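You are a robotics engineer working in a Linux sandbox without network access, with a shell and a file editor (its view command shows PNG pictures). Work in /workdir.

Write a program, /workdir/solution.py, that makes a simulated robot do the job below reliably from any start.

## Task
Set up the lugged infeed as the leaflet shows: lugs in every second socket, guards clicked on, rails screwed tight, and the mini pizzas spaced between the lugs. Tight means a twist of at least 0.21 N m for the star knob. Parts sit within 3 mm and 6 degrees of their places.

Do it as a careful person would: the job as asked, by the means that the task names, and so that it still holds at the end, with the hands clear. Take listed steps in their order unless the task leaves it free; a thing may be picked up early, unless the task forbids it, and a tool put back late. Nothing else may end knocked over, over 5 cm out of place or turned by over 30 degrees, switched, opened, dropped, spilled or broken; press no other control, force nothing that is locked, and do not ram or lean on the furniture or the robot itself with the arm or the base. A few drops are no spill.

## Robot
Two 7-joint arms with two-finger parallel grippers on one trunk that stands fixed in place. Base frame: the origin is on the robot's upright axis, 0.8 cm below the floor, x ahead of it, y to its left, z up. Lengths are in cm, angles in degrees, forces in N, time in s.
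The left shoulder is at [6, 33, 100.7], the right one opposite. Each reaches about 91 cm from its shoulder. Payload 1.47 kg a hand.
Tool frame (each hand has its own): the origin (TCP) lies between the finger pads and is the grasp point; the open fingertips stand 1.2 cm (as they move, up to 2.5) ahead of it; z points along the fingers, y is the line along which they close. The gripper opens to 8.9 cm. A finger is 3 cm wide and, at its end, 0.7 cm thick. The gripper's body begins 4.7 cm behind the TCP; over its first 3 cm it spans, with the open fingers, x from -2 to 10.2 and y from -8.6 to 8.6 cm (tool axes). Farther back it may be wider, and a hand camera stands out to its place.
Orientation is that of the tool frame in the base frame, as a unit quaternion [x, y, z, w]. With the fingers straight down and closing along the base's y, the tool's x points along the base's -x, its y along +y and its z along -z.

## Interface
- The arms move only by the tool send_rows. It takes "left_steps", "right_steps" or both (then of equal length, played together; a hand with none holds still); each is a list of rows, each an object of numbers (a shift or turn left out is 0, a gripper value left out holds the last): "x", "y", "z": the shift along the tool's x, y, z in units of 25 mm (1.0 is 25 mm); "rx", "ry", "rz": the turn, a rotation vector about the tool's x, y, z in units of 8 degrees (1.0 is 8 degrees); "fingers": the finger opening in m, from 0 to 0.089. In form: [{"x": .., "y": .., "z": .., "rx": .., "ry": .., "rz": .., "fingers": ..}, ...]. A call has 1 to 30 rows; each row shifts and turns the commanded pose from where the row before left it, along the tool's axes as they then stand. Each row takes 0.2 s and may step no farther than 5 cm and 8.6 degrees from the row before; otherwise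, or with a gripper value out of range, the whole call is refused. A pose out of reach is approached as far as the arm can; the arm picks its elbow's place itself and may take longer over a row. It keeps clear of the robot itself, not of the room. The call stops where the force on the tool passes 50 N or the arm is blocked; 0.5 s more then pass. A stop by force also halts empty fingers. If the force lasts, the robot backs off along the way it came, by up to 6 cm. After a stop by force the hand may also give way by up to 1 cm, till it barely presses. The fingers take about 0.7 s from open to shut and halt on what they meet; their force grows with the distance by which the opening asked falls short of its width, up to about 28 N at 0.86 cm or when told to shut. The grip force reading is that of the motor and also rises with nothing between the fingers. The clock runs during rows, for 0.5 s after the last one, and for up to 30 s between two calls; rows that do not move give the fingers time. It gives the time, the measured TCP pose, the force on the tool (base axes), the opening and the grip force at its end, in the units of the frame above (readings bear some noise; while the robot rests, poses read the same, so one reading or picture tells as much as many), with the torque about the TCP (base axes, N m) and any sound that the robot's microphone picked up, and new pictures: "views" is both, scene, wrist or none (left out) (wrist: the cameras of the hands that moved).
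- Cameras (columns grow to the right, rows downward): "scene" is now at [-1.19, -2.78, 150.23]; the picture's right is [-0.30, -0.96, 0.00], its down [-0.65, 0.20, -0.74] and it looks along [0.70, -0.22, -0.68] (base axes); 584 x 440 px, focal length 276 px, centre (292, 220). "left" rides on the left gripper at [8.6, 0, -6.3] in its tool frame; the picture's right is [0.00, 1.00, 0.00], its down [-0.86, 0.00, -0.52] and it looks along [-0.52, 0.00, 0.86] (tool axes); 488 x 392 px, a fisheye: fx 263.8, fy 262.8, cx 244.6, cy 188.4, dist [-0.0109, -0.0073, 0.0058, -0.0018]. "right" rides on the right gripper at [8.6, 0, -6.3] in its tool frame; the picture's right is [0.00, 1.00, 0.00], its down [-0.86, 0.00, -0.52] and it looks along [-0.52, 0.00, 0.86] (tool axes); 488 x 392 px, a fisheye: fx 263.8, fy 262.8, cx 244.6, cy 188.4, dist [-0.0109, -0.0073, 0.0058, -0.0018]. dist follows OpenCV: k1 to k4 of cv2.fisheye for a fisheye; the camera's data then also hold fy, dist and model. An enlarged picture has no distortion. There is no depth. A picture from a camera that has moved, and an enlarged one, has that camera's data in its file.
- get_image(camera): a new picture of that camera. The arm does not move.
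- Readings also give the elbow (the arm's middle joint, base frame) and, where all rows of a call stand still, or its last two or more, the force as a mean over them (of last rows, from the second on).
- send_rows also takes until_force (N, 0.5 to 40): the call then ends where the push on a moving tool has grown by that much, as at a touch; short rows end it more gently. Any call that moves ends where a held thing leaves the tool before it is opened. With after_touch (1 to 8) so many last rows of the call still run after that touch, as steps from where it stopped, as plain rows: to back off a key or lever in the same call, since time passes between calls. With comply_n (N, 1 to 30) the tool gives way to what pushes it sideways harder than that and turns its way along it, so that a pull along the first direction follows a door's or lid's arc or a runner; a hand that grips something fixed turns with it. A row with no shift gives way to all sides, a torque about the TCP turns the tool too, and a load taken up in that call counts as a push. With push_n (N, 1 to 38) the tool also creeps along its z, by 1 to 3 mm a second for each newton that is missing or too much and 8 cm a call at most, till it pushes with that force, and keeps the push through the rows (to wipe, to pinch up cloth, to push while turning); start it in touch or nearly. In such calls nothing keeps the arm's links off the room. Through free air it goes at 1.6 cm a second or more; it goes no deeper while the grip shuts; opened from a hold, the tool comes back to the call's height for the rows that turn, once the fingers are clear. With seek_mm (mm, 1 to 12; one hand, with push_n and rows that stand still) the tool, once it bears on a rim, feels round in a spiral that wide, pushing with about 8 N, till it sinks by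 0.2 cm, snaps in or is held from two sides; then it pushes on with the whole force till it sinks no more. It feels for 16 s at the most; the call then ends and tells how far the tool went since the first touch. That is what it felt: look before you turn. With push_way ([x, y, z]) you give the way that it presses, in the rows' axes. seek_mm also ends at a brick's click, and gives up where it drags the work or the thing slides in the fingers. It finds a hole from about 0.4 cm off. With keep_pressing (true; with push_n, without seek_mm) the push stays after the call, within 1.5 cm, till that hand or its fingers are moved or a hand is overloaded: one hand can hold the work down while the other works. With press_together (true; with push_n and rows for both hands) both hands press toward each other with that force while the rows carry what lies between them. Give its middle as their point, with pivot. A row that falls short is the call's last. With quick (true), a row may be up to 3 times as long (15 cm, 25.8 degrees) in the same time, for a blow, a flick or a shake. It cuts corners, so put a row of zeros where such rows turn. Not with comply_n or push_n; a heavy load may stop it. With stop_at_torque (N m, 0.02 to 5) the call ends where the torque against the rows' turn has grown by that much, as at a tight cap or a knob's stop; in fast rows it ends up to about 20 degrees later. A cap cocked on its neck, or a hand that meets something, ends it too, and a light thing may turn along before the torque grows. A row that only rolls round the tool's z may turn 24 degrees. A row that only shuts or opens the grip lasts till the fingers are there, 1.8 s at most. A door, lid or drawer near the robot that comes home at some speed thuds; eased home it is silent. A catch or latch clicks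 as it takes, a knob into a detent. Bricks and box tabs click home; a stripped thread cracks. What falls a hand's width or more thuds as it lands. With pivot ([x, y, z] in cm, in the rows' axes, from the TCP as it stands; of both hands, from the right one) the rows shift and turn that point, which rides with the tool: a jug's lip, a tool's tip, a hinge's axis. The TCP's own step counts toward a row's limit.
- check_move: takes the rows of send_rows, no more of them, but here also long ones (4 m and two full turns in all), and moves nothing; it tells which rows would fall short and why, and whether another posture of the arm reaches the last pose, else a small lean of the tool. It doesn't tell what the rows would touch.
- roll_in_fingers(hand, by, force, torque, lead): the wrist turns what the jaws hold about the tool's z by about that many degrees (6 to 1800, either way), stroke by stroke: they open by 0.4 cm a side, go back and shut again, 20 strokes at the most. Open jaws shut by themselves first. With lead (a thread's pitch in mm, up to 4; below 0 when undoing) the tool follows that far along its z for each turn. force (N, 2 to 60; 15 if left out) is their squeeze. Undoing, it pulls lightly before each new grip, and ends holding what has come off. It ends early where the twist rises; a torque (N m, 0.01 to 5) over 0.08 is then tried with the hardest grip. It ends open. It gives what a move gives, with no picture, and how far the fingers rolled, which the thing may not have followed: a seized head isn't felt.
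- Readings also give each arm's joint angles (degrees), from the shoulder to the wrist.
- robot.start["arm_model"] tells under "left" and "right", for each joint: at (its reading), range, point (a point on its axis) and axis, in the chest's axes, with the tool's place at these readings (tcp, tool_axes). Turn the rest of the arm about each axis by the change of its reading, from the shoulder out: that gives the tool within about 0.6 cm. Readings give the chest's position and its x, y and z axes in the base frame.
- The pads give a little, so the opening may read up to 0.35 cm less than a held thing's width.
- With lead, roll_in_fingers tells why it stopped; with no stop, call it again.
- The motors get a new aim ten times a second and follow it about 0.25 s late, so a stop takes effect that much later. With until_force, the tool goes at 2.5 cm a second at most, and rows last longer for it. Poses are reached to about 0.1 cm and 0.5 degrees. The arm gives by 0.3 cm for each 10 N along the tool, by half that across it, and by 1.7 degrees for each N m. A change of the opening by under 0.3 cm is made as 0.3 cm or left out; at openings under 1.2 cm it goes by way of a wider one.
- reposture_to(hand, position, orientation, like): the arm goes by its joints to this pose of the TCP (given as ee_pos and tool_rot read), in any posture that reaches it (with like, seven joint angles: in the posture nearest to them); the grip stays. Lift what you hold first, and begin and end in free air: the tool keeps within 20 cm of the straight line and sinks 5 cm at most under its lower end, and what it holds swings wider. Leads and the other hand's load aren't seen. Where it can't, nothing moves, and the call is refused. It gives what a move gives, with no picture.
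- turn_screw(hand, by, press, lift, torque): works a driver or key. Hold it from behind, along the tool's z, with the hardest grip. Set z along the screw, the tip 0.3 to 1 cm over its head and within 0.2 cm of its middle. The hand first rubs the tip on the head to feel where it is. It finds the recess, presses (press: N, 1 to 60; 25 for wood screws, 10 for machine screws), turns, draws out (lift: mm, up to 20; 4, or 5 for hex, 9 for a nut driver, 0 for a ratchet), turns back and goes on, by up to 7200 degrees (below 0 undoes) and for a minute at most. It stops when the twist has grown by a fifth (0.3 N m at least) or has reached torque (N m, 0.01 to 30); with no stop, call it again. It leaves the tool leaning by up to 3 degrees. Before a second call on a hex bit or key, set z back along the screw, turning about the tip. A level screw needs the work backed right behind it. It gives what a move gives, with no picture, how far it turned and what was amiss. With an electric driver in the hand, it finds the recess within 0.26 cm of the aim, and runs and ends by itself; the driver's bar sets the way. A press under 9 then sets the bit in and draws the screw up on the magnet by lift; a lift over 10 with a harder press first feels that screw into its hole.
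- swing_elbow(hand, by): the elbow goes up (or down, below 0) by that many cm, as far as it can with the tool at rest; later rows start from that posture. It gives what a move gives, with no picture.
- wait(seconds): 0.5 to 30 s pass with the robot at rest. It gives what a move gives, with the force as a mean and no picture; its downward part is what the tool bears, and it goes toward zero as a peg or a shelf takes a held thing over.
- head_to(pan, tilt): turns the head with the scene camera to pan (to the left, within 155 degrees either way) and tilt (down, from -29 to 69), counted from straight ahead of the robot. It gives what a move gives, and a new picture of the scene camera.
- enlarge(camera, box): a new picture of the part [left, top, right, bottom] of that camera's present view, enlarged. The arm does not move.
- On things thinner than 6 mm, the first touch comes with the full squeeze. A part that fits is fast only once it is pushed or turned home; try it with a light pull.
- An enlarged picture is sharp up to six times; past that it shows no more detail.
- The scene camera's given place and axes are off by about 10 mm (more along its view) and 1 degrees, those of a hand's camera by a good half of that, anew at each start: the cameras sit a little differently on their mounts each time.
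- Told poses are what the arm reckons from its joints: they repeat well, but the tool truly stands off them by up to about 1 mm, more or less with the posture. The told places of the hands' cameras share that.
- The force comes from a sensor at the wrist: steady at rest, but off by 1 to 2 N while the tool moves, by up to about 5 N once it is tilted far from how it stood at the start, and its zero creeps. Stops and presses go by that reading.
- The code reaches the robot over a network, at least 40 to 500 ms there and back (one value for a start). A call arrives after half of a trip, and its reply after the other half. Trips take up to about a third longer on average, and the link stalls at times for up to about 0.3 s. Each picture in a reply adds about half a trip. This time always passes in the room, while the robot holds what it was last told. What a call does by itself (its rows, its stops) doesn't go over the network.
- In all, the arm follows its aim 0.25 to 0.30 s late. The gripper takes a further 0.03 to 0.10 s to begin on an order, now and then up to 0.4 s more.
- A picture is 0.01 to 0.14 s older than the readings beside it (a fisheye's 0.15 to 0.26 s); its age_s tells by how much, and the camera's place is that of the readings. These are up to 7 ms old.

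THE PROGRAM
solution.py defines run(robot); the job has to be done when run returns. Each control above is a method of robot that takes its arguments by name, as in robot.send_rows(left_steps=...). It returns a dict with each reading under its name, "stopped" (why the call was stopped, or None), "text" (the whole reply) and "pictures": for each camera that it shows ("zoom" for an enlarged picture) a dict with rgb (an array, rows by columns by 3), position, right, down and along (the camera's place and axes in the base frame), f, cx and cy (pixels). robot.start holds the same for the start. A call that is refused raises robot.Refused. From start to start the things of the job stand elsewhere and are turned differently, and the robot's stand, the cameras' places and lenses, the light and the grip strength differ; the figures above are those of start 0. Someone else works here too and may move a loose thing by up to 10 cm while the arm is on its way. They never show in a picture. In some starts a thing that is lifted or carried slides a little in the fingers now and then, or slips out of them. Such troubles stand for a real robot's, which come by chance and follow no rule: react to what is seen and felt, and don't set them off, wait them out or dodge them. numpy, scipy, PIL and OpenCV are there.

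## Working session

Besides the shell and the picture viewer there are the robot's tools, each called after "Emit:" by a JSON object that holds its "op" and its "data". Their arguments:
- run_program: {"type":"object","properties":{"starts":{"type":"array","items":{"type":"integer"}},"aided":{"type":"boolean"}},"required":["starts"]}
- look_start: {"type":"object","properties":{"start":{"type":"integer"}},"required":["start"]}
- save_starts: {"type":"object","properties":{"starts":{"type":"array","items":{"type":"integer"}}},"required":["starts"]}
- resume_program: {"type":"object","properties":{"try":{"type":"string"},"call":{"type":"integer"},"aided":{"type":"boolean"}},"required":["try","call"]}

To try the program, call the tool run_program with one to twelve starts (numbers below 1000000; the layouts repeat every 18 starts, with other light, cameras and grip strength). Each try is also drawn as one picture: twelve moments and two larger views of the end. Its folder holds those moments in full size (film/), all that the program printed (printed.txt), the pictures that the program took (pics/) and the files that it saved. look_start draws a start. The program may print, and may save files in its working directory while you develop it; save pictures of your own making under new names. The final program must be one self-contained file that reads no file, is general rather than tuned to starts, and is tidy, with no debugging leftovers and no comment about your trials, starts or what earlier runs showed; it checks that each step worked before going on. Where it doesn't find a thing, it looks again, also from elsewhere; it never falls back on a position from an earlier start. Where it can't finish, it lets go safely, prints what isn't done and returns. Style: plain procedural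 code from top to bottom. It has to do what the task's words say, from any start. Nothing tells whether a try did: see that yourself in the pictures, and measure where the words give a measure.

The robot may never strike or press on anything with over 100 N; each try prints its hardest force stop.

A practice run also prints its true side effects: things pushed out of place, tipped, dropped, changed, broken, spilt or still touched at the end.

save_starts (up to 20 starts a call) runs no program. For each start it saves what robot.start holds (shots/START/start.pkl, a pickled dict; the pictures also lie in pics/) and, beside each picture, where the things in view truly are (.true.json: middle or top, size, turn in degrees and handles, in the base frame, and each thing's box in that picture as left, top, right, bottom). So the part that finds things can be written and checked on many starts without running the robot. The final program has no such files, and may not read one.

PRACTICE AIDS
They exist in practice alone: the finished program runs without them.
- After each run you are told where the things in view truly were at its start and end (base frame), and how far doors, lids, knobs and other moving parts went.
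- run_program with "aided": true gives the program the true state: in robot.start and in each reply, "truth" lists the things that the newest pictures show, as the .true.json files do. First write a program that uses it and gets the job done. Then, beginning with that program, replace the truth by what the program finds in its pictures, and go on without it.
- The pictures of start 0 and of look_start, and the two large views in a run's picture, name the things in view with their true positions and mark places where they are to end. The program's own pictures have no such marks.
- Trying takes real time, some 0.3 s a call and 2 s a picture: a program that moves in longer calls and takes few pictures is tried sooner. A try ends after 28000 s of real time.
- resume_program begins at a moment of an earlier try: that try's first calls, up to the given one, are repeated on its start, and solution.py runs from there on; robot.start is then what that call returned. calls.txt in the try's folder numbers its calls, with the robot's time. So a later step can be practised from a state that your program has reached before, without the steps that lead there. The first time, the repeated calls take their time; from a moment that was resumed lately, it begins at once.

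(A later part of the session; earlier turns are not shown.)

```bash
cd /workdir && cat src/f_handle.py; cat dev/hooks.py dev/drops.py dev/build.sh dev/ed.py dev/resume.sh dev/S dev/L
```

```text
# ---------------------------------------------------------------- handling the small parts

def inspect(job, arm, part, from_above=False):
    """Measures a part again from close by, or from right above if it doesn't show from here."""
    for moving in (from_above, True):
        if moving:
            hover_over(arm, part.pose[:3, 3] * (1, 1.2, 0), 17)
        view = look_closely(arm, surroundings(arm, part, 1))
        view = masked(job, view, arm.bed, part.pose[2, 3])
        quality, pose = measure([view], part.kind, arm.bed @ part.pose)
        if quality > 0.55:
            part.pose = inv(arm.bed) @ pose
            return
    raise Mishap(f"the {part.kind.name} is not where it was")


def close_on(arm, width, opening=0.0):
    """Shuts the fingers on a part that keeps them this far apart, where that is known."""
    grip(arm, opening)
    arm.width, arm.gripped_at = width or max(arm.opening, 1.2), arm.aim
    check_hold(arm)


def release(arm, opening):
    arm.width = None
    grip(arm, opening)


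def squared(held, kind):
    """A part's pose in the tool frame once the jaws have centred it and turned it square."""
    turn = 0 if kind is PIZZA else wrap(bearing(held[1, :3]) - 90, 60 if kind is KNOB else 90)
    return shifted(held @ upright((0, 0, 0), turn), (0, -held[1, 3], 0))


def pick(job, arm, part, grasp):
    """Takes hold of a part; gives its pose in the tool frame."""
    hover = grasp.pose @ frame((0, 0, -HOVER))
    opening = grasp.opening + 0.6 * (part.kind is PIZZA and not on_bed(part.pose))
    go(arm, within_reach(arm, arm.bed @ part.pose @ hover), opening)
    inspect(job, arm, part)
    pose = arm.bed @ part.pose
    go(arm, pose @ hover, opening)
    if not move(arm, pose @ grasp.pose, 0.4, until_force=6):
        raise Mishap("the fingers met something")
    close_on(arm, *((PIZZA_GRIP, PIZZA_GRIP) if part.kind is PIZZA else (grasp.width, 0)))
    return squared(inv(arm.pose) @ pose, part.kind)


def carry(job, arm, part, held, tool):
    """Lifts the held part and brings it over a pose of the tool, rising only where it has to.

    A pizza goes along the open table in front of the infeed rather than over the lugs.
    """
    if not move(arm, raised(arm.aim, 3), 0.5, until_force=15):
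        raise Mishap(f"the {part.kind.name} is stuck")
    corners = [tool]
    if part.kind is PIZZA and not on_bed(part.pose):
        corners[:0] = [shifted(tool, apply(arm.bed, (x, FRONT_Y, 0)) - tool[:3, 3])
                       for x in (part.pose[0, 3], (inv(arm.bed) @ tool)[0, 3])]
    poses = line(arm.aim, corners[0], 2, wrist_spin(arm, corners[0]))
    poses += [pose for a, b in zip(corners, corners[1:]) for pose in line(a, b, 2)]
    points = np.r_[apply(held, bulk(part.kind)), gripper_points(arm.width)]
    columns = obstacles(job, part) + [(np.eye(4), np.add(BED_HALF, (4, 0)), 0, 1.5)]
    way = [arm.aim]
    for pose in poses:
        pose, rise = raised(pose, way[-1][2, 3] - pose[2, 3]), 0
        while clearance(columns, apply(inv(arm.bed) @ pose, points) + (rise - 1.1) * UP) < 1.2:
            rise += 0.3
        way += line(way[-1], raised(way[-1], rise), 1.2) * (rise > 0) + [raised(pose, rise)]
    follow(arm, way[1:])


def lower(arm, tool, force=4, beyond=0.25):
    """Lowers the tool until what it holds bears on something; gives its height over the pose."""
    move(arm, raised(tool, -beyond), 0.15, until_force=force)
    return arm.pose[2, 3] - tool[2, 3]


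def feel_in(arm, tool, rim, slack, force, turns=(0,)):
    """Taps around a pose until the held part sinks past a rim this high above it.

    The taps lie on a grid of shifts and turns, and follow the place that went deepest.
    A touch above the rim shows that the part has slid down in the fingers.
    """
    untried = list(product(range(-5, 6), range(-5, 6), turns))
    best, lowest, slid = np.zeros(3), np.inf, 0.0
    if not move(arm, raised(tool, rim + 1.4), 0.45, until_force=8):
        raise Mishap("something is in the way")
    for _ in range(40):
        untried.sort(key=lambda trial: norm(trial - best) + 0.2 * norm(trial) + 0.01 * trial[1])
        trial = np.array(untried.pop(0))
        place = shifted(turned(tool, 0.4 * trial[2] * UP, tool[:3, 3]), arm.bed[:3, :2] @ trial[:2] * 0.13)
        settle(arm, raised(place, arm.aim[2, 3] - tool[2, 3]))
        height = lower(arm, place, force)
        slid = np.clip(height - rim - 0.1, slid, 1.0)
        if height < slack + slid:
            return
        if height < lowest - 0.06:
            best, lowest = trial, height
        move(arm, raised(place, rim + slid + 0.5))
    raise Mishap("the part did not go in")


def let_go(arm, opening):
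    release(arm, opening)
    move(arm, arm.aim @ frame((0, 0, -HOVER)), 1.5)


def has_clicked(arm):
    return "snap" in arm.sounds or "click" in arm.sounds


def press_guard(arm, guard):
    """Presses a guard down with the shut fingertips, harder and harder, until it clicks."""
    heading, swing = heading_and_swing(arm.aim)
    top = apply(arm.bed @ guard, (0, 0, 2 + 1.5 * np.sin(np.radians(norm(swing)))))
    tool = tool_pose(top, heading, swing) @ frame((0, 0, -tip_ahead(2)))
    grip(arm, 2)
    settle(arm, raised(tool, 1.4))
    if lower(arm, tool) > 0.6:
        raise Mishap("the guard is not over its block")
    for force in (16, 23, 30, 38, 38):
        if not has_clicked(arm):
            send(arm, [arm.aim] * 12, push_n=force, push_way=(-tool[2, :3]).tolist())
    move(arm, raised(arm.aim, HOVER), 1)
    if not has_clicked(arm):
        raise Mishap("the guard did not click")
    grip(arm, 6.2)


def twist(arm, axis, angle, step=23.9, **options):
    """Turns the tool about an upright axis; an upright tool turns about its own."""
    leaning = norm(heading_and_swing(arm.aim)[1]) > 1.5
    count = int(np.ceil(abs(angle) / (min(step, 8.4) if leaning else step)))
    return send(arm, [turned(arm.aim, a * UP, axis) if leaning else arm.aim @ upright((0, 0, 0), -a)
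                      for a in np.linspace(0, angle, count + 1)[1:]], **options)


def held_twist(arm):
    """The mean of several readings of the torque with which the knob resists."""
    return np.mean([arm.robot.wait(seconds=0.5)[arm.name + "_torque"][2] for _ in range(6)])


def start_thread(arm, rest, axis):
    """Turns the held knob on the tip of its stud, here and there, until it resists a light pull."""
    for trial in sorted(product(range(-2, 3), repeat=2), key=norm):
        shift = arm.bed[:3, :2] @ trial * 0.15
        move(arm, shifted(rest, shift + (arm.aim[2, 3] - rest[2, 3]) * UP))
        lower(arm, shifted(rest, shift), 3, 0.4)
        move(arm, raised(arm.aim, -0.2))
        pressed = arm.aim
        twist(arm, axis + shift, -60, 8)
        if not move(arm, raised(arm.aim, 1.1), 0.1, until_force=7):
            move(arm, raised(arm.aim, pressed[2, 3] - arm.aim[2, 3]))
            return
        twist(arm, axis + shift, 60)
    raise Mishap("the knob did not catch the thread")


def screw_knob(arm, leg):
    """Screws the held knob down its stud, stroke by stroke, and in small steps once it resists.

    It is done when the twist reads TIGHT, or has read SNUG and the lobes push the pads apart.
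    """
    tool, axis = arm.bed @ leg.end @ leg.grasp.pose, (arm.bed @ leg.end)[:3, 3]
    strokes, careful, best, narrowest = 0, 0, 0.0, arm.opening
    while strokes * leg.stroke < 9 * 360:
        done = (heading_and_swing(tool)[0] - heading_and_swing(arm.aim)[0] + 20) % 360 - 20
        if done > leg.stroke - 2:
            strokes += 1
            release(arm, leg.grasp.opening)
            twist(arm, axis, done)
            settle(arm, raised(tool, max(0, KNOB_TRAVEL - THREAD_PITCH * strokes * leg.stroke / 360)))
            close_on(arm, leg.grasp.width)
            move(arm, raised(arm.aim, -0.15))
            narrowest = min(narrowest, arm.opening)
        elif careful:
            twist(arm, axis, -4, 2)
            careful, best = careful - 1, max(best, held_twist(arm))
            if best > TIGHT or (best > SNUG and arm.opening > narrowest + 0.13):
                return
        elif not twist(arm, axis, done - leg.stroke, 23.9 if (strokes + 1) * leg.stroke < 1700 else 8,
                       stop_at_torque=0.12):
            careful = 15
    raise Mishap("the knob did not get tight")


def put(job, arm, part, held, leg):
    """Carries the held part to the leg's end, and fits it there or sets it down."""
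    kind, end, tool = part.kind, leg.end, arm.bed @ leg.end @ inv(held)
    if kind.round:
        tool = arm.bed @ end @ leg.grasp.pose
        tool = shifted(tool, (arm.bed @ end - tool @ held)[:3, 3])
    if tilt_of(end) > 45:
        kind, end, held = kind.righted, end @ kind.fall, held @ kind.fall
    to_screw = kind is KNOB and leg.final
    if to_screw and distance(part.pose, end) < 0.6 and not move(arm, raised(arm.aim, 1), 0.1, until_force=7):
        move(arm, arm.gripped_at)
    else:
        if kind is not PIZZA or distance(part.pose, end) > 0.6:
            carry(job, arm, part, held, tool)
        arm.sounds = ""
        if kind is LUG:
            feel_in(arm, tool, -LUG_SEAT, 0.7, 10)
        elif kind is GUARD and leg.final:
            feel_in(arm, tool, 0.9, 0.6, 10)
        elif to_screw:
            move(arm, raised(tool, KNOB_TRAVEL + 1.2), 0.4, until_force=4)
            start_thread(arm, raised(tool, KNOB_TRAVEL), (arm.bed @ end)[:3, 3])
        elif move(arm, raised(tool, 0.8), 0.4, until_force=4):
            settle(arm, raised(tool, 0.8))
            lower(arm, tool, 3, 0.1 if kind is PIZZA else 0.4)
    if to_screw:
        screw_knob(arm, leg)
    part.kind, part.placed = kind, True
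    part.pose = upright(end[:3, 3], yaw_of(inv(arm.bed) @ arm.pose @ held))
    let_go(arm, leg.grasp.opening)
    if kind is GUARD and leg.final:
        press_guard(arm, end)


def dislodge(job, arm, part, grasp):
    """Pinches a part that lies awkwardly and lays it, anyhow, on the open table."""
    columns = obstacles(job, part)
    place = max(box(np.arange(-30, 31), (FRONT_Y,), (TABLE_Z + 0.1,)), key=lambda spot: (
        clearance(columns, spot[None]) - norm(apply(arm.bed, spot) - arm.shoulder) / 50))
    held = pick(job, arm, part, grasp)
    lowest = apply(part.pose, bulk(part.kind))[:, 2].min()
    shift = place - (*part.pose[:2, 3], lowest)
    tool = shifted(arm.aim, arm.bed[:3, :3] @ shift)
    carry(job, arm, part, held, tool)
    lower(arm, within_reach(arm, tool), 3, 1.5)
    let_go(arm, arm.opening + 1.5)
    part.pose = shifted(part.pose, shift)


def slide_pizza(arm, pizza):
    """Draws a pizza to the middle between two lugs, with the shut fingertips lightly on its top."""
    top = apply(pizza.pose, (0, 0, 1.7))
    start, end = (within_reach(arm, arm.bed @ tool_pose(place, 90)) @ frame((0, 0, -tip_ahead(0)))
                  for place in (top, (np.clip(round(top[0], -1), -20, 20), 0, top[2])))
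    go(arm, raised(start, HOVER), 0)
    move(arm, raised(start, -0.6), 0.1, until_force=2)
    move(arm, raised(end, arm.aim[2, 3] - end[2, 3]), 0.15, push_n=2.5, until_force=4)
    move(arm, raised(arm.aim, HOVER), 1)


def set_down(arm):
    """Takes whatever the hand still holds back to where it was gripped, and lets go."""
    if holds(arm):
        with suppress(Mishap, arm.robot.Refused):
            if distance(arm.aim, arm.gripped_at) > 1 and move(arm, raised(arm.aim, 2.5), 0.3, until_force=10):
                travel(arm, within_reach(arm, raised(arm.gripped_at, 2)), 7, 2)
        arm.width = None
        move(arm, raised(arm.aim, TABLE_Z + 2 - (inv(arm.bed) @ arm.aim)[2, 3]), 0.2, until_force=3)
    let_go(arm, max(arm.opening + 1.2, 2.3))


def look_again(job, part):
    """Forgets how a part lay, and looks for it where it was last known to be."""
    forget(job, part)
    job.astray = part
    job.ghosts = [ghost for ghost in job.ghosts if distance(ghost.pose, part.pose) > 8]
    note_parts(job, *look_down(job, *part.pose[:2, 3]))


def recover(job, arm, part, trouble):
    """Frees the hand after a mishap and looks for the part."""
    print(f"Trying again, since {trouble}.")
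    if arm.width is not None and not holds(arm):
        part.pose = inv(arm.bed) @ arm.pose @ inv(arm.gripped_at) @ arm.bed @ part.pose
    set_down(arm)
    look_again(job, part)


def free(job, part):
    """Moves a part that no usual grasp gets at."""
    arm = nearest_arm(job, part.pose[:3, 3])
    try:
        if part.kind is PIZZA and on_bed(part.pose):
            slide_pizza(arm, part)
        elif part.kind is not PIZZA and (way := any_grasp(job, part)).cost < np.inf:
            arm = way.arm
            dislodge(job, arm, part, way.grasp)
        look_again(job, part)
    except (Mishap, job.robot.Refused) as trouble:
        recover(job, arm, part, trouble)


def fit(job, kind, goal, topping=None):
    """Brings a part of a kind to its goal and checks that it sits there."""
    failures = 0
    for _ in range(20):
        part = find(job, kind, goal, topping)
        leg = route(job, part, goal, failures)
        if leg.cost == np.inf:
            if part.stuck or on_bed(part.pose):
                free(job, part)
            part.stuck = True
            continue
        try:
            put(job, leg.arm, part, pick(job, leg.arm, part, leg.grasp), leg)
            inspect(job, leg.arm, part, kind is PIZZA and leg.final)
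        except (Mishap, job.robot.Refused) as trouble:
            failures += 1
            recover(job, leg.arm, part, trouble)
            continue
        if leg.final and distance(part.pose, goal) < (0.2 if kind is PIZZA else 0.4):
            part.pose, part.fitted = goal, True
            for other in job.parts:
                other.stuck = False
            return part
    raise Unfinished(f"a {kind.name} could not be fitted")


# ==== DEV HOOKS
import pickle as _pk, time as _tm, traceback as _tb, builtins as _bi
np.set_printoptions(suppress=True,precision=2,linewidth=220)
class _S: drop=None; drops={}; t=0; n=0; depth=0; truth=None; f=None; job=None; views=0
def note(*a):
    if _S.f is None: _S.f=open('log.txt','w')
    _bi.print(f'{_S.n:4d} {_S.t:6.0f} '+' '*_S.depth,*a,file=_S.f,flush=True)
def print(*a): note('PRINT',*a); _bi.print(_S.n,*a)
def _p(P): return f'({P[0,3]:.2f},{P[1,3]:.2f},{P[2,3]:.2f} y{yaw_of(P):.1f} t{tilt_of(P):.1f})'
def _f(x):
    if isinstance(x,np.ndarray): return _p(x) if x.shape==(4,4) else (str(x) if x.size<8 else 'arr')
    if isinstance(x,SimpleNamespace):
        if hasattr(x,'name'): return x.name+''.join(f'#{i}' for i,k in enumerate(FALLEN) if k is x)
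        if hasattr(x,'kind'): return _f(x.kind)+_p(x.pose)+(f'?{x.quality:.2f}' if getattr(x,'doubtful',0) else '')
        if hasattr(x,'grasp'): return f'leg[{x.arm.name} c{x.cost:.0f} {_f(x.grasp)} end{_p(x.end)} {x.final} {getattr(x,"stroke","")}]' if hasattr(x,'end') else f'any[{x.arm.name} c{x.cost:.0f} {_f(x.grasp)} w{x.grasp.opening}]'
        if hasattr(x,'pinch'): return f'rleg[{x.way.__name__} {x.arm.name} {x.pinch.middle[0]} c{x.pinch.cost} r{x.pinch.roll} end{_p(x.end)}]'
        if hasattr(x,'width'): return f'grasp{_p(x.pose)}'
        return '.'
    if isinstance(x,(float,np.floating)): return f'{x:.2f}'
    if isinstance(x,tuple): return '('+','.join(map(_f,x))+')'
    if isinstance(x,list): return f'list{len(x)}'
    return str(x)[:40]
def _state(a): return f'at{_p(inv(a.bed)@a.pose)} F{a.force@a.bed[:3,:3]} T{a.torque@a.bed[:3,:3]} w{a.opening} g{a.squeeze} J{np.round(a.joints).astype(int)}'
def _wrap(name,state=False,pre=False,post=None):
    g=globals()
    if name not in g: return
    fn=g[name]
    def w(*a,**k):
        args=' '.join(map(_f,a))+' '+' '.join(f'{q}={_f(v)}' for q,v in k.items())
        if pre: note('>',name,args)
        _S.depth+=1
        try: r=fn(*a,**k)
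        finally: _S.depth-=1
        if not pre or r is not None: note(name,'' if pre else args,'->',_f(r),_state(a[0]) if state else '')
        if post: post(r,*a)
        return r
    g[name]=w
class _R:
    def __init__(s,r): s.r=r; s.start=r.start; s.Refused=r.Refused
    def __getattr__(s,n):
        def call(**k):
            _S.n+=1
            cut=None
            if _S.drop and n=='send_rows':
                key=[q for q in k if q.endswith('_steps')][0]; rows=k[key]; cut=int(_S.rng.integers(0,len(rows)))
                k[key]=rows[:cut+2]; rows[cut]['fingers']=min(.089,_S.drop/100+.012); _S.drop=None
            try: r=getattr(s.r,n)(**k)
            except s.r.Refused as e: note('REFUSED',n,e); raise
            if cut is not None: r=dict(r,stopped=f'stopped in row {cut+1}: FORCED the held thing left the tool')
            _S.t=r.get('time',_S.t); _S.truth=r.get('truth',_S.truth)
            h=[l for l in r['text'].splitlines() if l.startswith('heard')]
            if h: note('HEARD',h)
            if r['stopped'] and 'as much as was asked' not in r['stopped']: note('STOP',r['stopped'][:150])
            return r
        return call
_ALL=KINDS+FALLEN
def _pp(p): return p and dict(vars(p),kind=[k is p.kind for k in _ALL].index(True))
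def _save(job,name):
    arms=[dict({k:v for k,v in vars(a).items() if k not in('robot','other')},lens=dict(a.lens,rgb=np.zeros(a.lens['rgb'].shape[:2]+(0,)))) for a in job.hands]
    _pk.dump(dict(arms=arms,use=[a.name for a in job.arms],fixtures=job.fixtures,parts=[*map(_pp,job.parts)],ghosts=[*map(_pp,job.ghosts)],astray=_pp(job.astray)),open(name,'wb'))
def _load(robot):
    import base64,zlib
    d=_pk.loads(zlib.decompress(base64.b64decode(_JOB))); arms=[SimpleNamespace(**a,robot=robot) for a in d['arms']]
    arms[0].other,arms[1].other=arms[1],arms[0]
    for a in arms: take_readings(a,robot.start); a.aim=a.pose; a.parked=a.parked and not _MID
    U=lambda p:p and SimpleNamespace(**dict(p,kind=_ALL[p['kind']]))
    return SimpleNamespace(random=np.random.default_rng(0),robot=robot,hands=arms,arms=[a for n in d['use'] for a in arms if a.name==n],fixtures=d['fixtures'],astray=U(d['astray']),ghosts=[*map(U,d['ghosts'])],parts=[*map(U,d['parts'])])
_find=find
def find(job,*a):
    _save(job,f'job{_S.n}.pkl'); return _find(job,*a)
def _view(v,arm,pic):
    _pk.dump(dict(n=_S.n,hand=arm.name,mount=arm.mount,gain=arm.gain,bed=arm.bed,camera=arm.camera,opening=arm.opening,truth=_S.truth,pic=dict(pic,rgb=cv2.imencode('.png',pic['rgb'])[1])),open('views.pkl','ab'))
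def _truth(r,arm,part,*a):
    note('    now',_f(part))
    T=[t for t in _S.truth or [] if part.kind.name in t['name']]
    if T:
        t=min(T,key=lambda t:norm(t['centre']-(arm.bed@part.pose)[:3,3])); note('    true',apply(inv(arm.bed),t['centre']),round(t['yaw']-yaw_of(arm.bed),1),t['tilt'])
_hv=hand_view
def hand_view(arm,pic):
    v=_hv(arm,pic); _view(v,arm,pic); return v
_ms=measure
def measure(*a,**k):
    r=_ms(*a,**k); _S.q=r[0]; return r
for _n in ('fit','pick','put','press_guard','screw_knob','fit_rail','drag_rail','carry_rail','seat_rail','pinch_rail','free','dislodge','slide_pizza'): _wrap(_n,pre=True)
for _n in ('lower','twist','close_on','travel','go','let_go'): _wrap(_n,state=True)
for _n in ('route','any_grasp','find_bed','bed_in_scene','held_twist'): _wrap(_n)
_wrap('survey_rail',post=lambda r,*a:(note('    q',round(_S.q,2)),_truth(r,*a)))
_wrap('inspect',post=lambda r,j,*a:(note('    q',round(_S.q,2)),_truth(r,*a)))
_wrap('look_down'); _wrap('best_posture'); _wrap('examine',post=lambda r,j,p:_truth(r,j.arms[0],p)); _wrap('start_thread',pre=True)
_wrap('adjust',post=lambda r,a,S:note('    ',[len(s[1]) for s in S],a.mount[:3,3],turn_of(a.mount),_p(a.bed),round(yaw_of(a.bed),2)))
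_wrap('note_parts',post=lambda r,job,*a:note('    parts',*[_f(p) for p in job.parts if not p.fitted]))
_carry=carry
def carry(job,arm,part,held,tool):
    _carry(job,arm,part,held,tool); note('carried',_p(inv(arm.bed)@arm.pose@held))
    if _S.truth and part.kind.righted is None and globals().get('_INHAND'):
        look_closely(arm,apply(arm.pose@held,box(3,3,(0,4))))
        T=[t for t in _S.truth if part.kind.name in t['name'] and norm(t['centre']-arm.pose[:3,3])<6]
        if T: note('INHAND',apply(inv(arm.pose),T[0]['centre'])-apply(held,(0,0,bounds(part.kind)[1][2]/2)),T[0]['tilt'])
_tr=follow
def follow(arm,*a):
    if arm.width and _S.drops.get(_S.kind,0)>0 and _S.rng.random()<_S.p:
        _S.drops[_S.kind]-=1; _S.drop=max(arm.width,5.4*(_S.kind=='pizza'))
    return _tr(arm,*a)
_find2=find
def find(job,kind,*a): _S.kind=kind.name; return _find2(job,kind,*a)
_run=run
def run(robot):
    _S.rng=np.random.default_rng(int(robot.start['pictures']['left']['rgb'].sum()) if robot.start.get('pictures',{}).get('left') else 1); _S.drops=dict(globals().get('_DROPS',{})); _S.p=globals().get('_P',.4); _S.kind=None
    try: _run(_R(robot))
    except Exception: note(_tb.format_exc()); raise
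    note('END cpu',round(_tm.process_time()))


_DROPS={'lug':3,'guard':2,'rail':1,'knob':2,'pizza':2}
_P=0.45
def _tolerant(fn):
    def w(job,*a):
        try: return fn(job,*a)
        except Unfinished as e:
            print('FAILED',e); job.parts=[p for p in job.parts if p.fitted or not (p.doubtful or p.stuck or p.kind.righted or on_bed(p.pose))]; job.astray=None
            if a[0] is PIZZA: raise
    return w
fit=_tolerant(fit)
#!/bin/bash
cd /workdir; cat src/[a-y]_*.py "$@" dev/hooks.py > solution.py; python3 -c "import ast;ast.parse(open('solution.py').read())"; python3 -m pyflakes solution.py 2>/dev/null | head; wc -l solution.py
A,B,C,D,E,F,G,X=('/workdir/src/'+n+'.py' for n in ('a_base','b_views','c_bed','d_parts','e_plan','f_handle','g_rails','x_run')); H='/workdir/dev/hooks.py'
def sub(f,a,b,c=1):
    s=open(f).read(); assert a in s,(f,a); open(f,'w').write(s.replace(a,b) if c==0 else s.replace(a,b,c))
def redef(f,name,text):
    import re
    s=open(f).read(); m=re.search(r'^def '+name+r'\(.*?(?=^\S|\Z)',s[:]+'',re.S|re.M)
    i=m.start(); n=re.search(r'\n\n\n(?=\S)|\n*\Z',s[i:]); j=i+n.start()
    open(f,'w').write(s[:i]+text.strip('\n')+s[j:] if text else s[:i]+s[j:].lstrip('\n'))
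#!/bin/bash
# resume.sh RUN PKL script [mid]
cd /workdir; python3 - <<P
import pickle,zlib,base64,numpy as np
d=pickle.load(open('runs/$1/$2.pkl','rb'))
open('/tmp/job.py','w').write('_MID=${4:-0}\n_JOB=%r\n'%base64.b64encode(zlib.compress(pickle.dumps(d))))
P
dev/build.sh /tmp/job.py $3
#!/bin/bash
# S kind width runs...
k=$1; w=$2; shift; shift
python3 /workdir/dev/summ.py "$@" | grep "^==\|$k" | grep "^==\|<" | sed -E 's/<[0-9]+ (STOP stopped in row [0-9]+: FORCED|the held thing)[^>]*>//g; s/ the part is not in the fingers./ DROP/g; s/ is not where it was./ gone/g; s/ the fingers met something./ met/g; s/\+{3,}/+/g; s/ T-?[0-9.]+[-+.0-9]+/ T/g; s/( L){4,}/ L*/g; s/( E0\.[0-5][0-9]){3,}/ e*/g; s/  +/ /g' | cut -c1-$w
#!/bin/bash
awk -v a=$2 -v b=$3 '$1>=a && $1<=b' /workdir/runs/$1/log.txt | grep -v " go \| travel \|  parts " | sed 's/  */ /g' | cut -c1-${4:-200}
```

```bash
cd /workdir && ls runs | tail -25; dev/S "pizza" 900 runs/025*41* runs/025*43*; dev/S "knob" 700 runs/025*
```

```text
019_start34
020_start11
021_start11
022_start11
022_start13
022_start2
022_start22
022_start6
022_start9
023_start11
023_start13
023_start2
023_start22
023_start6
023_start9
024_start11
025_start36
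025_start37
025_start39
025_start40
025_start41
025_start43
025_start44
025_start46
026_start44
== runs/025_start41
== runs/025_start36Traceback (most recent call last):
  File "/workdir/dev/summ.py", line 6, in <module>
    L=open(f'/workdir/runs/{d}/log.txt').read().splitlines()
      ~~~~^^^^^^^^^^^^^^^^^^^^^^^^^^^^^^
FileNotFoundError: [Errno 2] No such file or directory: '/workdir/runs/runs/025_start41/log.txt'
Traceback (most recent call last):
  File "/workdir/dev/summ.py", line 6, in <module>
    L=open(f'/workdir/runs/{d}/log.txt').read().splitlines()
      ~~~~^^^^^^^^^^^^^^^^^^^^^^^^^^^^^^
FileNotFoundError: [Errno 2] No such file or directory: '/workdir/runs/runs/025_start36/log.txt'
```

```bash
cd /workdir && dev/S "pizza" 900 025_start41 025_start43; dev/S "knob" 500 $(cd runs; ls -d 025*); cat dev/summ.py
```

```text
== 025_start41
2988 fit . pizza -20,0: [r0] <2999 DROP> L E0.90 [r0] <3025 DROP> L E0.94 [r4] <3050 DROP> L E0.91 [r8] <3083 DROP> L E0.95 [r4] 0.06 [l0] q0.68 <3133 DROP> L E0.96 [l16] 0.10 q0.75
3216 fit . pizza 0,0: [r4] <3229 the pizza gone> L E0.99 [r4] 0.33 [l0] -0.01
3291 fit . pizza 10,0: [r0] <3303 the pizza gone> L E0.98 [r0] 0.01 [r0] -0.03 [r0] 0.00 [r0] -0.02 [r0] -0.03 [r0] FREE pizza(9.87,0.30,0.30 y14.9 t0.0) SLIDE_PIZZA L E0.92 [r0] -0.02 [r0] 0.02 [r0] -0.08 [r0] -0.01 [r0] 0.22
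3520 fit . pizza 20,0: [r0] <3529 the pizza gone> L E0.99 [r0] 0.00 [r0] -0.02 [r0] -0.02 q0.67 <3626 PRINT The infeed is set up.>
== 025_start43
3057 fit . pizza -20,0: [r12] <3068 DROP> L E0.99 [r12] -0.03 [r0] FREE pizza(-20.17,0.14,0.30 y14.8 t0.0) SLIDE_PIZZA L E0.89 [l0] q0.72 -0.05
3148 fit . pizza -10,0: [r0] q0.66 <3160 DROP> L E0.96 [r0] -0.02
3196 fit . pizza 0,0: [r0] q0.73 <3209 DROP> L E0.92 [r12] q0.64 -0.07 <3249 the pizza gone> L E0.74 [r0] FREE pizza(-0.25,0.22,0.22 y0.1 t18.6) SLIDE_PIZZA L E0.73 [r0] FREE pizza(-0.36,-0.03,0.21 y-0.2 t17.0) SLIDE_PIZZA L E0.72 [r0] FREE pizza(-0.43,-0.06,0.20 y-0.2 t16.7) SLIDE_PIZZA L E0.73 [r0] FREE pizza(-0.28,-0.15,0.30 y-0.1 t0.0) SLIDE_PIZZA L E0.67 [r0] FREE pizza(-0.09,-0.20,0.14 y-0.7 t12.6) SLIDE_PIZZA L E0.70 [r0] FREE pizza(-0.16,-0.30,0.18 y1.0 t13.9) SLIDE_PIZZA L E0.70 [r8] q0.63 <3406 DROP> L E0.69 [r0] FREE pizza(-0.11,-0.05,0.13 y-0.9 t13.6) SLIDE_PIZZA L E0.74 [r0] FREE pizza(-0.22,-0.14,0.30 y-0.3 t0.0) SLIDE_PIZZA L E0.71 [r0] FREE pizza(-0.15,-0.08,0.14 y-2.3 t13.7) SLIDE_PIZZA L E0.67 [l38] q0.63 <3503 met> L E0.67 [r0] FREE pizza(-0.22,-0.27,0.20 y1.0 t15.2) SLIDE_PIZZA L E0.69 [r0] FREE pizza(-0.21,-0.29,0.16 y1.3 t14.7) SLIDE_PIZZA L E0.70 [r0] FREE pizza(-0
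== 025_start36
880 fit . knob 15,7: [r0] <890 DROP> L E0.27 E0.96 [r0] <928 DROP> L E0.20 E0.26 E0.94 [r22] <988 the knob gone> L E0.53 E0.61 E0.66 E0.45 [r0] <1037 met> L e* E0.70 [r8] 0.03 q0.73 [r22] -0.01 [r0] 0.24+ T T T <1367 the knob gone> L E0.99 E0.23 E0.26 [r4] T q0.6 [r0] q0.55 <1437 the knob is stuck.> L E0.98 [r4] T q0.64 [r4] <1492 the knob gone> L E0.98 E0.20 E0.23 [r4] T q0.62 [r4] q0.57 T q0.63 [r4] <1580 the knob gone> L E0.98 [r0] T q0.59 [r0] <1688 the knob gone> L E0.99 E0.23 [r8] T <1741 
2004 fit . knob -15,7: [r16] <2012 DROP> L E0.97 E0.39 E0.43 [r16] 0.23+ T T T T T <2535 the knob gone> L E0.99 e* [r16] q0.59 T <2613 the knob gone> L E0.98 E0.28 [r16] q0.59 T q0.67 [r16] q0.55 T <2771 the knob gone> L E1.00 E0.25 [r16] q0.59 T <2855 the knob gone> L E0.99 E0.29 E0.20 [r16] q0.6 T <2920 the knob gone> L E0.99 E0.30 E0.22 [r30] T q0.61
2979 fit . knob -15,-7: L E0.49 L E0.26 <3010 REFUSED reposture_to it found no way there; n> <3013 REFUSED reposture_to it found no way there; n> <3016 REFUSED reposture_to it found no way there; n> E0.00 L E0.98 [r0] <3042 the knob is stuck.> L E0.98 E0.18 E0.20 [r0] <3090 the knob is stuck.> L E0.98 E0.29 [r0] <3127 the knob is stuck.> L E0.98 E0.19 E0.29 [r0] <3174 the knob is stuck.> L E0.99 E0.25 [r0] <3213 the knob is stuck.> L E0.97 E0.24 [r0] <3250 the knob is stuck.> L E0.98 E0.25 [r4] 
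== 025_start37
== 025_start39
== 025_start40
== 025_start41
748 fit . knob 15,7: [r8] <762 DROP> L e* [r8] <845 DROP> L E0.89 [r8] <870 the knob gone> L E0.26 E0.94 E0.41 [r8] q0.68 0.04+ T T T T T q0.58
2214 fit . knob -15,7: [l0] <2223 met> L E0.55 E0.82 e* [r0] FREE knob#5(-16.44,-8.10,-2.85 y-90.1 t15.8) DISLODGE <2285 the knob gone> L E0.27 E0.97 E0.72 E0.81 [r0] FREE knob#5(-15.86,-8.03,-3.52 y-90.6 t17.4) DISLODGE <2336 the knob gone> L e* [l30] q0.6 0.66++ 0.67++ 0.69++ 0.66++ 0.68++ 0.69++ 0.64++ 0.78++ 0.75+ T T T
== 025_start43
1047 fit . knob 15,7: [r0] 0.14+ T T T <1306 the knob gone> L E0.98 e* [r0] T <1387 the knob gone> L E0.97 E0.26 E0.29 [r4] T q0.59 [r4] q0.63 T q0.59
1539 fit . knob 15,-7: [r0] <1549 DROP> L E0.13 E0.82 E0.79 [r0] FREE knob#5(17.89,-8.16,-3.15 y-89.5 t16.4) DISLODGE <1599 the knob gone> L e* [r0] FREE knob#5(-19.09,-7.79,-4.99 y-91.8 t15.5) L e* E0.82 E0.38 [l0] <1715 DROP> L E0.84 [l4] q0.64 0.00 q0.59 [r38] <1760 DROP> L [r4] q0.62 0.08+ T T T
2060 fit . knob -15,7: [l16] 0.20+ T T T T T T <2653 the knob gone> L E0.98 E0.34 [l16] q0.6 T <2704 the knob gone> L E0.99 [l16] q0.59 T q0.64
2743 fit . knob -15,-7: L L E0.28 E0.26 <2772 REFUSED reposture_to it found no way there; n> <2775 REFUSED reposture_to it found no way there; n> <2778 REFUSED reposture_to it found no way there; n> E0.00 <2781 REFUSED reposture_to it found no way there; n> <2784 REFUSED reposture_to it found no way there; n> <2787 REFUSED reposture_to it found no way there; n> E0.00 L E0.88 [l4] q0.64 0.00 q0.63 [r38] q0.77 -0.02 q0.68 [r0] q0.73 -0.02 q0.72 [r22] <2869 REFUSED reposture_to it found no way ther
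== 025_start44
== 025_start46
1152 fit . knob 15,-7: [r0] <1169 DROP> L E0.58 E0.06 [r0] 0.11+ T
1514 fit . knob -15,-7: L* E0.35 L* E0.36 <1600 PRINT FAILED a knob was not found>
import sys,re
# one line per leg: part, arm, pitch, taps, result
for d in sys.argv[1:]:
    print('==',d); out=''
    cal={}
    L=open(f'/workdir/runs/{d}/log.txt').read().splitlines()
    for i,l in enumerate(L):
        b=l[12:].strip(); n=l[:4].strip()
        if b.startswith('adjust'): cal[b.split()[1]]=b.split('->')[1]+L[i+1][12:].strip()
        elif b.startswith('> fit') or b.startswith('> lay') or b.startswith('> draw'):
            for k,v in cal.items(): print(k,v)
            cal={}
            if out: print(out)
            m=re.search(r'\((-?[\d.]+),(-?[\d.]+)',b); out=f'{n} {" ".join(b.split("(")[0].split()[1:])} {float(m[1]):.0f},{float(m[2]):.0f}:' if m else f'{n} {b}'
        elif b.startswith('route'):
            m=re.search(r'leg\[(\w)\w+ c(\S+) grasp\(.*?t([\d.]+)\)',b); out+=f' [{m[1]}{180-float(m[3]):.0f}]' if m else ' [none]'
        elif b.startswith(('> drag_r','> carry_r','> seat_r')): out+=' ['+b[2]+b.split('rleg[w')[1].split(' end')[0]+']'
        elif b.startswith(('> free','> dislodge','> slide_p')): out+=' '+b.split()[1].upper()+(b[8:] if 'free' in b else '')
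        elif b.startswith('INHAND'):
            v=[float(x) for x in re.findall(r'-?[\d.]+',b)]
            if max(map(abs,v[:3]))>.28 or v[3]>2: out+=' {'+b+'}'
        elif b.startswith('held_twist'): out+=b.split('->')[1].strip().replace('0.','.')
        elif b.startswith('twist'): out+='+' if '-> True' in b else ' T'+re.search(r'T\[(.*?)\]',b)[1].split()[-1]
        elif b.startswith('lower'): out+=' '+b.split('->')[1].split()[0]
        elif b.startswith('q '): out+=' q'+b[2:] if float(b[2:])<.8 else ''
        elif b.startswith(('PRINT','STOP','REFUSED')) and 'torque grew' not in b: out+=f' <{n} {b.replace("PRINT Trying again, since ","").split("hand): ")[-1][:45]}>'
        elif b.startswith('HEARD'): out+=' '+b[15:-2]
        elif b.startswith('look_down'): out+=' L'
        elif b.startswith('best_posture'): out+=' E'+b.split('->')[1].split(',')[0].strip(' (')
        elif b.startswith('examine') and '?' not in b: out+='='+b[10:].split('->')[0].strip()
        elif b.startswith('END') or 'Error' in l or 'Unfinished' in l: out+='\n'+l
    print(out)
```

```bash
cd /workdir && dev/L 025_start41 3291 3520 170 | grep -v "let_go\|close_on\|> pick\|> put\|lower\| pick " | head -90
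```

```text
3291 5018 inspect . left pizza(0.00,0.00,0.30 y0.2 t0.0) True -> None 
3291 5018 q 0.99
3291 5018 now pizza(-0.08,0.17,0.30 y0.2 t0.0)
3291 5018 true [-0.06 0.05 1.31] 191.2 0
3291 5018 fit -> pizza(0.00,0.00,0.30 y0.0 t0.0) 
3291 5018 > fit . pizza (10.00,0.00,0.30 y0.0 t0.0) spinach 
3291 5018 route . pizza(50.89,2.97,-3.90 y-0.0 t0.0) (10.00,0.00,0.30 y0.0 t0.0) 0 -> leg[right c23 grasp(0.00,0.00,2.50 y75.0 t180.0) end(10.00,0.00,0.30 y15.0 t0.0) Tru
3303 5035 PRINT Trying again, since the pizza is not where it was.
3308 5039 look_down . 50.89 2.97 -> (.,(66.53,6.34,77.97 y-88.4 t0.0)) 
3308 5039 note_parts . . (66.53,6.34,77.97 y-88.4 t0.0) -> None 
3317 5048 best_posture list3 (66.53,6.34,77.97 y-88.4 t0.0) pizza(49.98,2.38,-3.90 y-0.0 t0.0)?0.99 -> (0.98,(70.15,-43.57,74.24 y-86.4 t11.0),pizza) 
3317 5048 examine . pizza(49.98,2.38,-3.90 y-0.0 t0.0)?0.99 -> None 
3317 5048 now pizza(50.05,2.40,-3.90 y2.0 t0.0)
3317 5048 true [50.02 2.28 -2.57] 37.4 0
3317 5048 route . pizza(50.05,2.40,-3.90 y2.0 t0.0) (10.00,0.00,0.30 y0.0 t0.0) 1 -> leg[right c23 grasp(0.00,0.00,2.50 y75.0 t180.0) end(10.00,0.00,0.30 y15.0 t0.0) True
3323 5058 inspect . right pizza(50.05,2.40,-3.90 y2.0 t0.0) -> None 
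3323 5058 q 0.96
3323 5058 now pizza(49.94,2.14,-3.90 y2.0 t0.0)
3323 5058 true [50.02 2.28 -2.57] 37.4 0
3330 5076 carried (9.95,-0.09,4.49 y14.9 t0.3)
3340 5089 inspect . right pizza(10.00,0.00,0.30 y14.9 t0.0) True -> None 
3340 5089 q 1.0
3340 5089 now pizza(9.92,0.24,0.30 y14.9 t0.0)
3340 5089 true [9.95 0.19 1.63] 51.4 0
3340 5089 route . pizza(9.92,0.24,0.30 y14.9 t0.0) (10.00,0.00,0.30 y0.0 t0.0) 1 -> leg[right c49 grasp(0.00,0.00,2.50 y75.0 t180.0) end(10.00,0.00,0.30 y15.0 t0.0) True 
3345 5095 inspect . right pizza(9.92,0.24,0.30 y14.9 t0.0) -> None 
3345 5095 q 0.87
3345 5095 now pizza(9.85,-0.00,0.30 y14.9 t0.0)
3345 5095 true [9.95 0.19 1.63] 51.4 0
3358 5112 inspect . right pizza(10.00,0.00,0.30 y14.9 t0.0) True -> None 
3358 5112 q 1.0
3358 5112 now pizza(10.00,0.30,0.30 y14.9 t0.0)
3358 5112 true [10.05 0.19 1.63] 51.4 0
3358 5112 route . pizza(10.00,0.30,0.30 y14.9 t0.0) (10.00,0.00,0.30 y0.0 t0.0) 1 -> leg[right c46 grasp(0.00,0.00,2.50 y75.0 t180.0) end(10.00,0.00,0.30 y15.0 t0.0) True
3363 5119 inspect . right pizza(10.00,0.30,0.30 y14.9 t0.0) -> None 
3363 5119 q 0.86
3363 5119 now pizza(9.92,0.07,0.30 y14.9 t0.0)
3363 5119 true [10.05 0.19 1.63] 51.4 0
3375 5135 inspect . right pizza(10.00,0.00,0.30 y14.9 t0.0) True -> None 
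3375 5135 q 1.0
3375 5135 now pizza(10.05,0.25,0.30 y14.9 t0.0)
3375 5135 true [10.05 0.19 1.63] 51.4 0
3375 5135 route . pizza(10.05,0.25,0.30 y14.9 t0.0) (10.00,0.00,0.30 y0.0 t0.0) 1 -> leg[right c48 grasp(0.00,0.00,2.50 y75.0 t180.0) end(10.00,0.00,0.30 y15.0 t0.0) True
3380 5141 inspect . right pizza(10.05,0.25,0.30 y14.9 t0.0) -> None 
3380 5141 q 0.84
3380 5141 now pizza(10.00,0.07,0.30 y14.9 t0.0)
3380 5141 true [10.05 0.19 1.63] 51.4 0
3392 5156 inspect . right pizza(10.00,0.00,0.30 y14.9 t0.0) True -> None 
3392 5156 q 1.0
3392 5156 now pizza(10.04,0.27,0.30 y14.9 t0.0)
3392 5156 true [10.05 0.19 1.63] 51.4 0
3392 5156 route . pizza(10.04,0.27,0.30 y14.9 t0.0) (10.00,0.00,0.30 y0.0 t0.0) 1 -> leg[right c47 grasp(0.00,0.00,2.50 y75.0 t180.0) end(10.00,0.00,0.30 y15.0 t0.0) True
3398 5163 inspect . right pizza(10.04,0.27,0.30 y14.9 t0.0) -> None 
3398 5163 q 0.87
3398 5163 now pizza(9.99,0.03,0.30 y14.9 t0.0)
3398 5163 true [10.05 0.19 1.63] 51.4 0
3410 5178 inspect . right pizza(10.00,0.00,0.30 y14.9 t0.0) True -> None 
3410 5178 q 1.0
3410 5178 now pizza(9.87,0.30,0.30 y14.9 t0.0)
3410 5178 true [9.95 0.19 1.63] 53.4 0
3410 5178 route . pizza(9.87,0.30,0.30 y14.9 t0.0) (10.00,0.00,0.30 y0.0 t0.0) 1 -> leg[right cinf grasp(0.00,0.00,2.50 y0.0 t180.0) end(10.00,0.00,0.30 y0.0 t0.0) True 0
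3410 5178 > free . pizza(9.87,0.30,0.30 y14.9 t0.0) 
3410 5178 > slide_pizza right pizza(9.87,0.30,0.30 y14.9 t0.0) 
3422 5204 look_down . 9.87 0.30 -> (.,(66.53,6.34,77.97 y-88.4 t0.0)) 
3422 5204 note_parts . . (66.53,6.34,77.97 y-88.4 t0.0) -> None 
3433 5215 best_posture list3 (66.53,6.34,77.97 y-88.4 t0.0) pizza(9.98,0.02,0.30 y-0.0 t0.0)?0.91 -> (0.92,(66.83,-3.73,78.41 y-89.2 t4.9),pizza) 
3433 5215 examine . pizza(9.98,0.02,0.30 y-0.0 t0.0)?0.91 -> None 
3433 5215 now pizza(10.00,0.05,0.30 y-0.8 t0.0)
3433 5215 true [10.04 -0.11 1.63] 53.4 0
3433 5215 route . pizza(10.00,0.05,0.30 y-0.8 t0.0) (10.00,0.00,0.30 y0.0 t0.0) 1 -> leg[right c46 grasp(0.00,0.00,2.50 y90.0 t180.0) end(10.00,0.00,0.30 y0.0 t0.0) True 
3438 5225 inspect . right pizza(10.00,0.05,0.30 y-0.8 t0.0) -> None 
3438 5225 q 0.95
3438 5225 now pizza(9.96,-0.20,0.30 y-0.8 t0.0)
3438 5225 true [10.04 -0.11 1.63] 53.4 0
3451 5241 inspect . right pizza(10.00,0.00,0.30 y-0.3 t0.0) True -> None 
3451 5241 q 1.0
3451 5241 now pizza(9.94,0.22,0.30 y-0.3 t0.0)
3451 5241 true [9.95 0.09 1.63] 54.4 0
3451 5241 route . pizza(9.94,0.22,0.30 y-0.3 t0.0) (10.00,0.00,0.30 y0.0 t0.0) 1 -> leg[right c48 grasp(0.00,0.00,2.50 y90.0 t180.0) end(10.00,0.00,0.30 y0.0 t0.0) True 0
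3456 5247 inspect . right pizza(9.94,0.22,0.30 y-0.3 t0.0) -> None 
3456 5247 q 0.85
3456 5247 now pizza(9.90,-0.00,0.30 y-0.3 t0.0)
3456 5247 true [9.95 0.09 1.63] 54.4 0
3468 5262 inspect . right pizza(10.00,0.00,0.30 y-0.3 t0.0) True -> None 
3468 5262 q 1.0
3468 5262 now pizza(9.94,0.21,0.30 y-0.3 t0.0)
3468 5262 true [9.95 0.09 1.63] 54.4 0
3468 5262 route . pizza(9.94,0.21,0.30 y-0.3 t0.0) (10.00,0.00,0.30 y0.0 t0.0) 1 -> leg[right c48 grasp(0.00,0.00,2.50 y90.0 t180.0) end(10.00,0.00,0.30 y0.0 t0.0) True 0
3473 5268 inspect . right pizza(9.94,0.21,0.30 y-0.3 t0.0) -> None 
3473 5268 q 0.89
```

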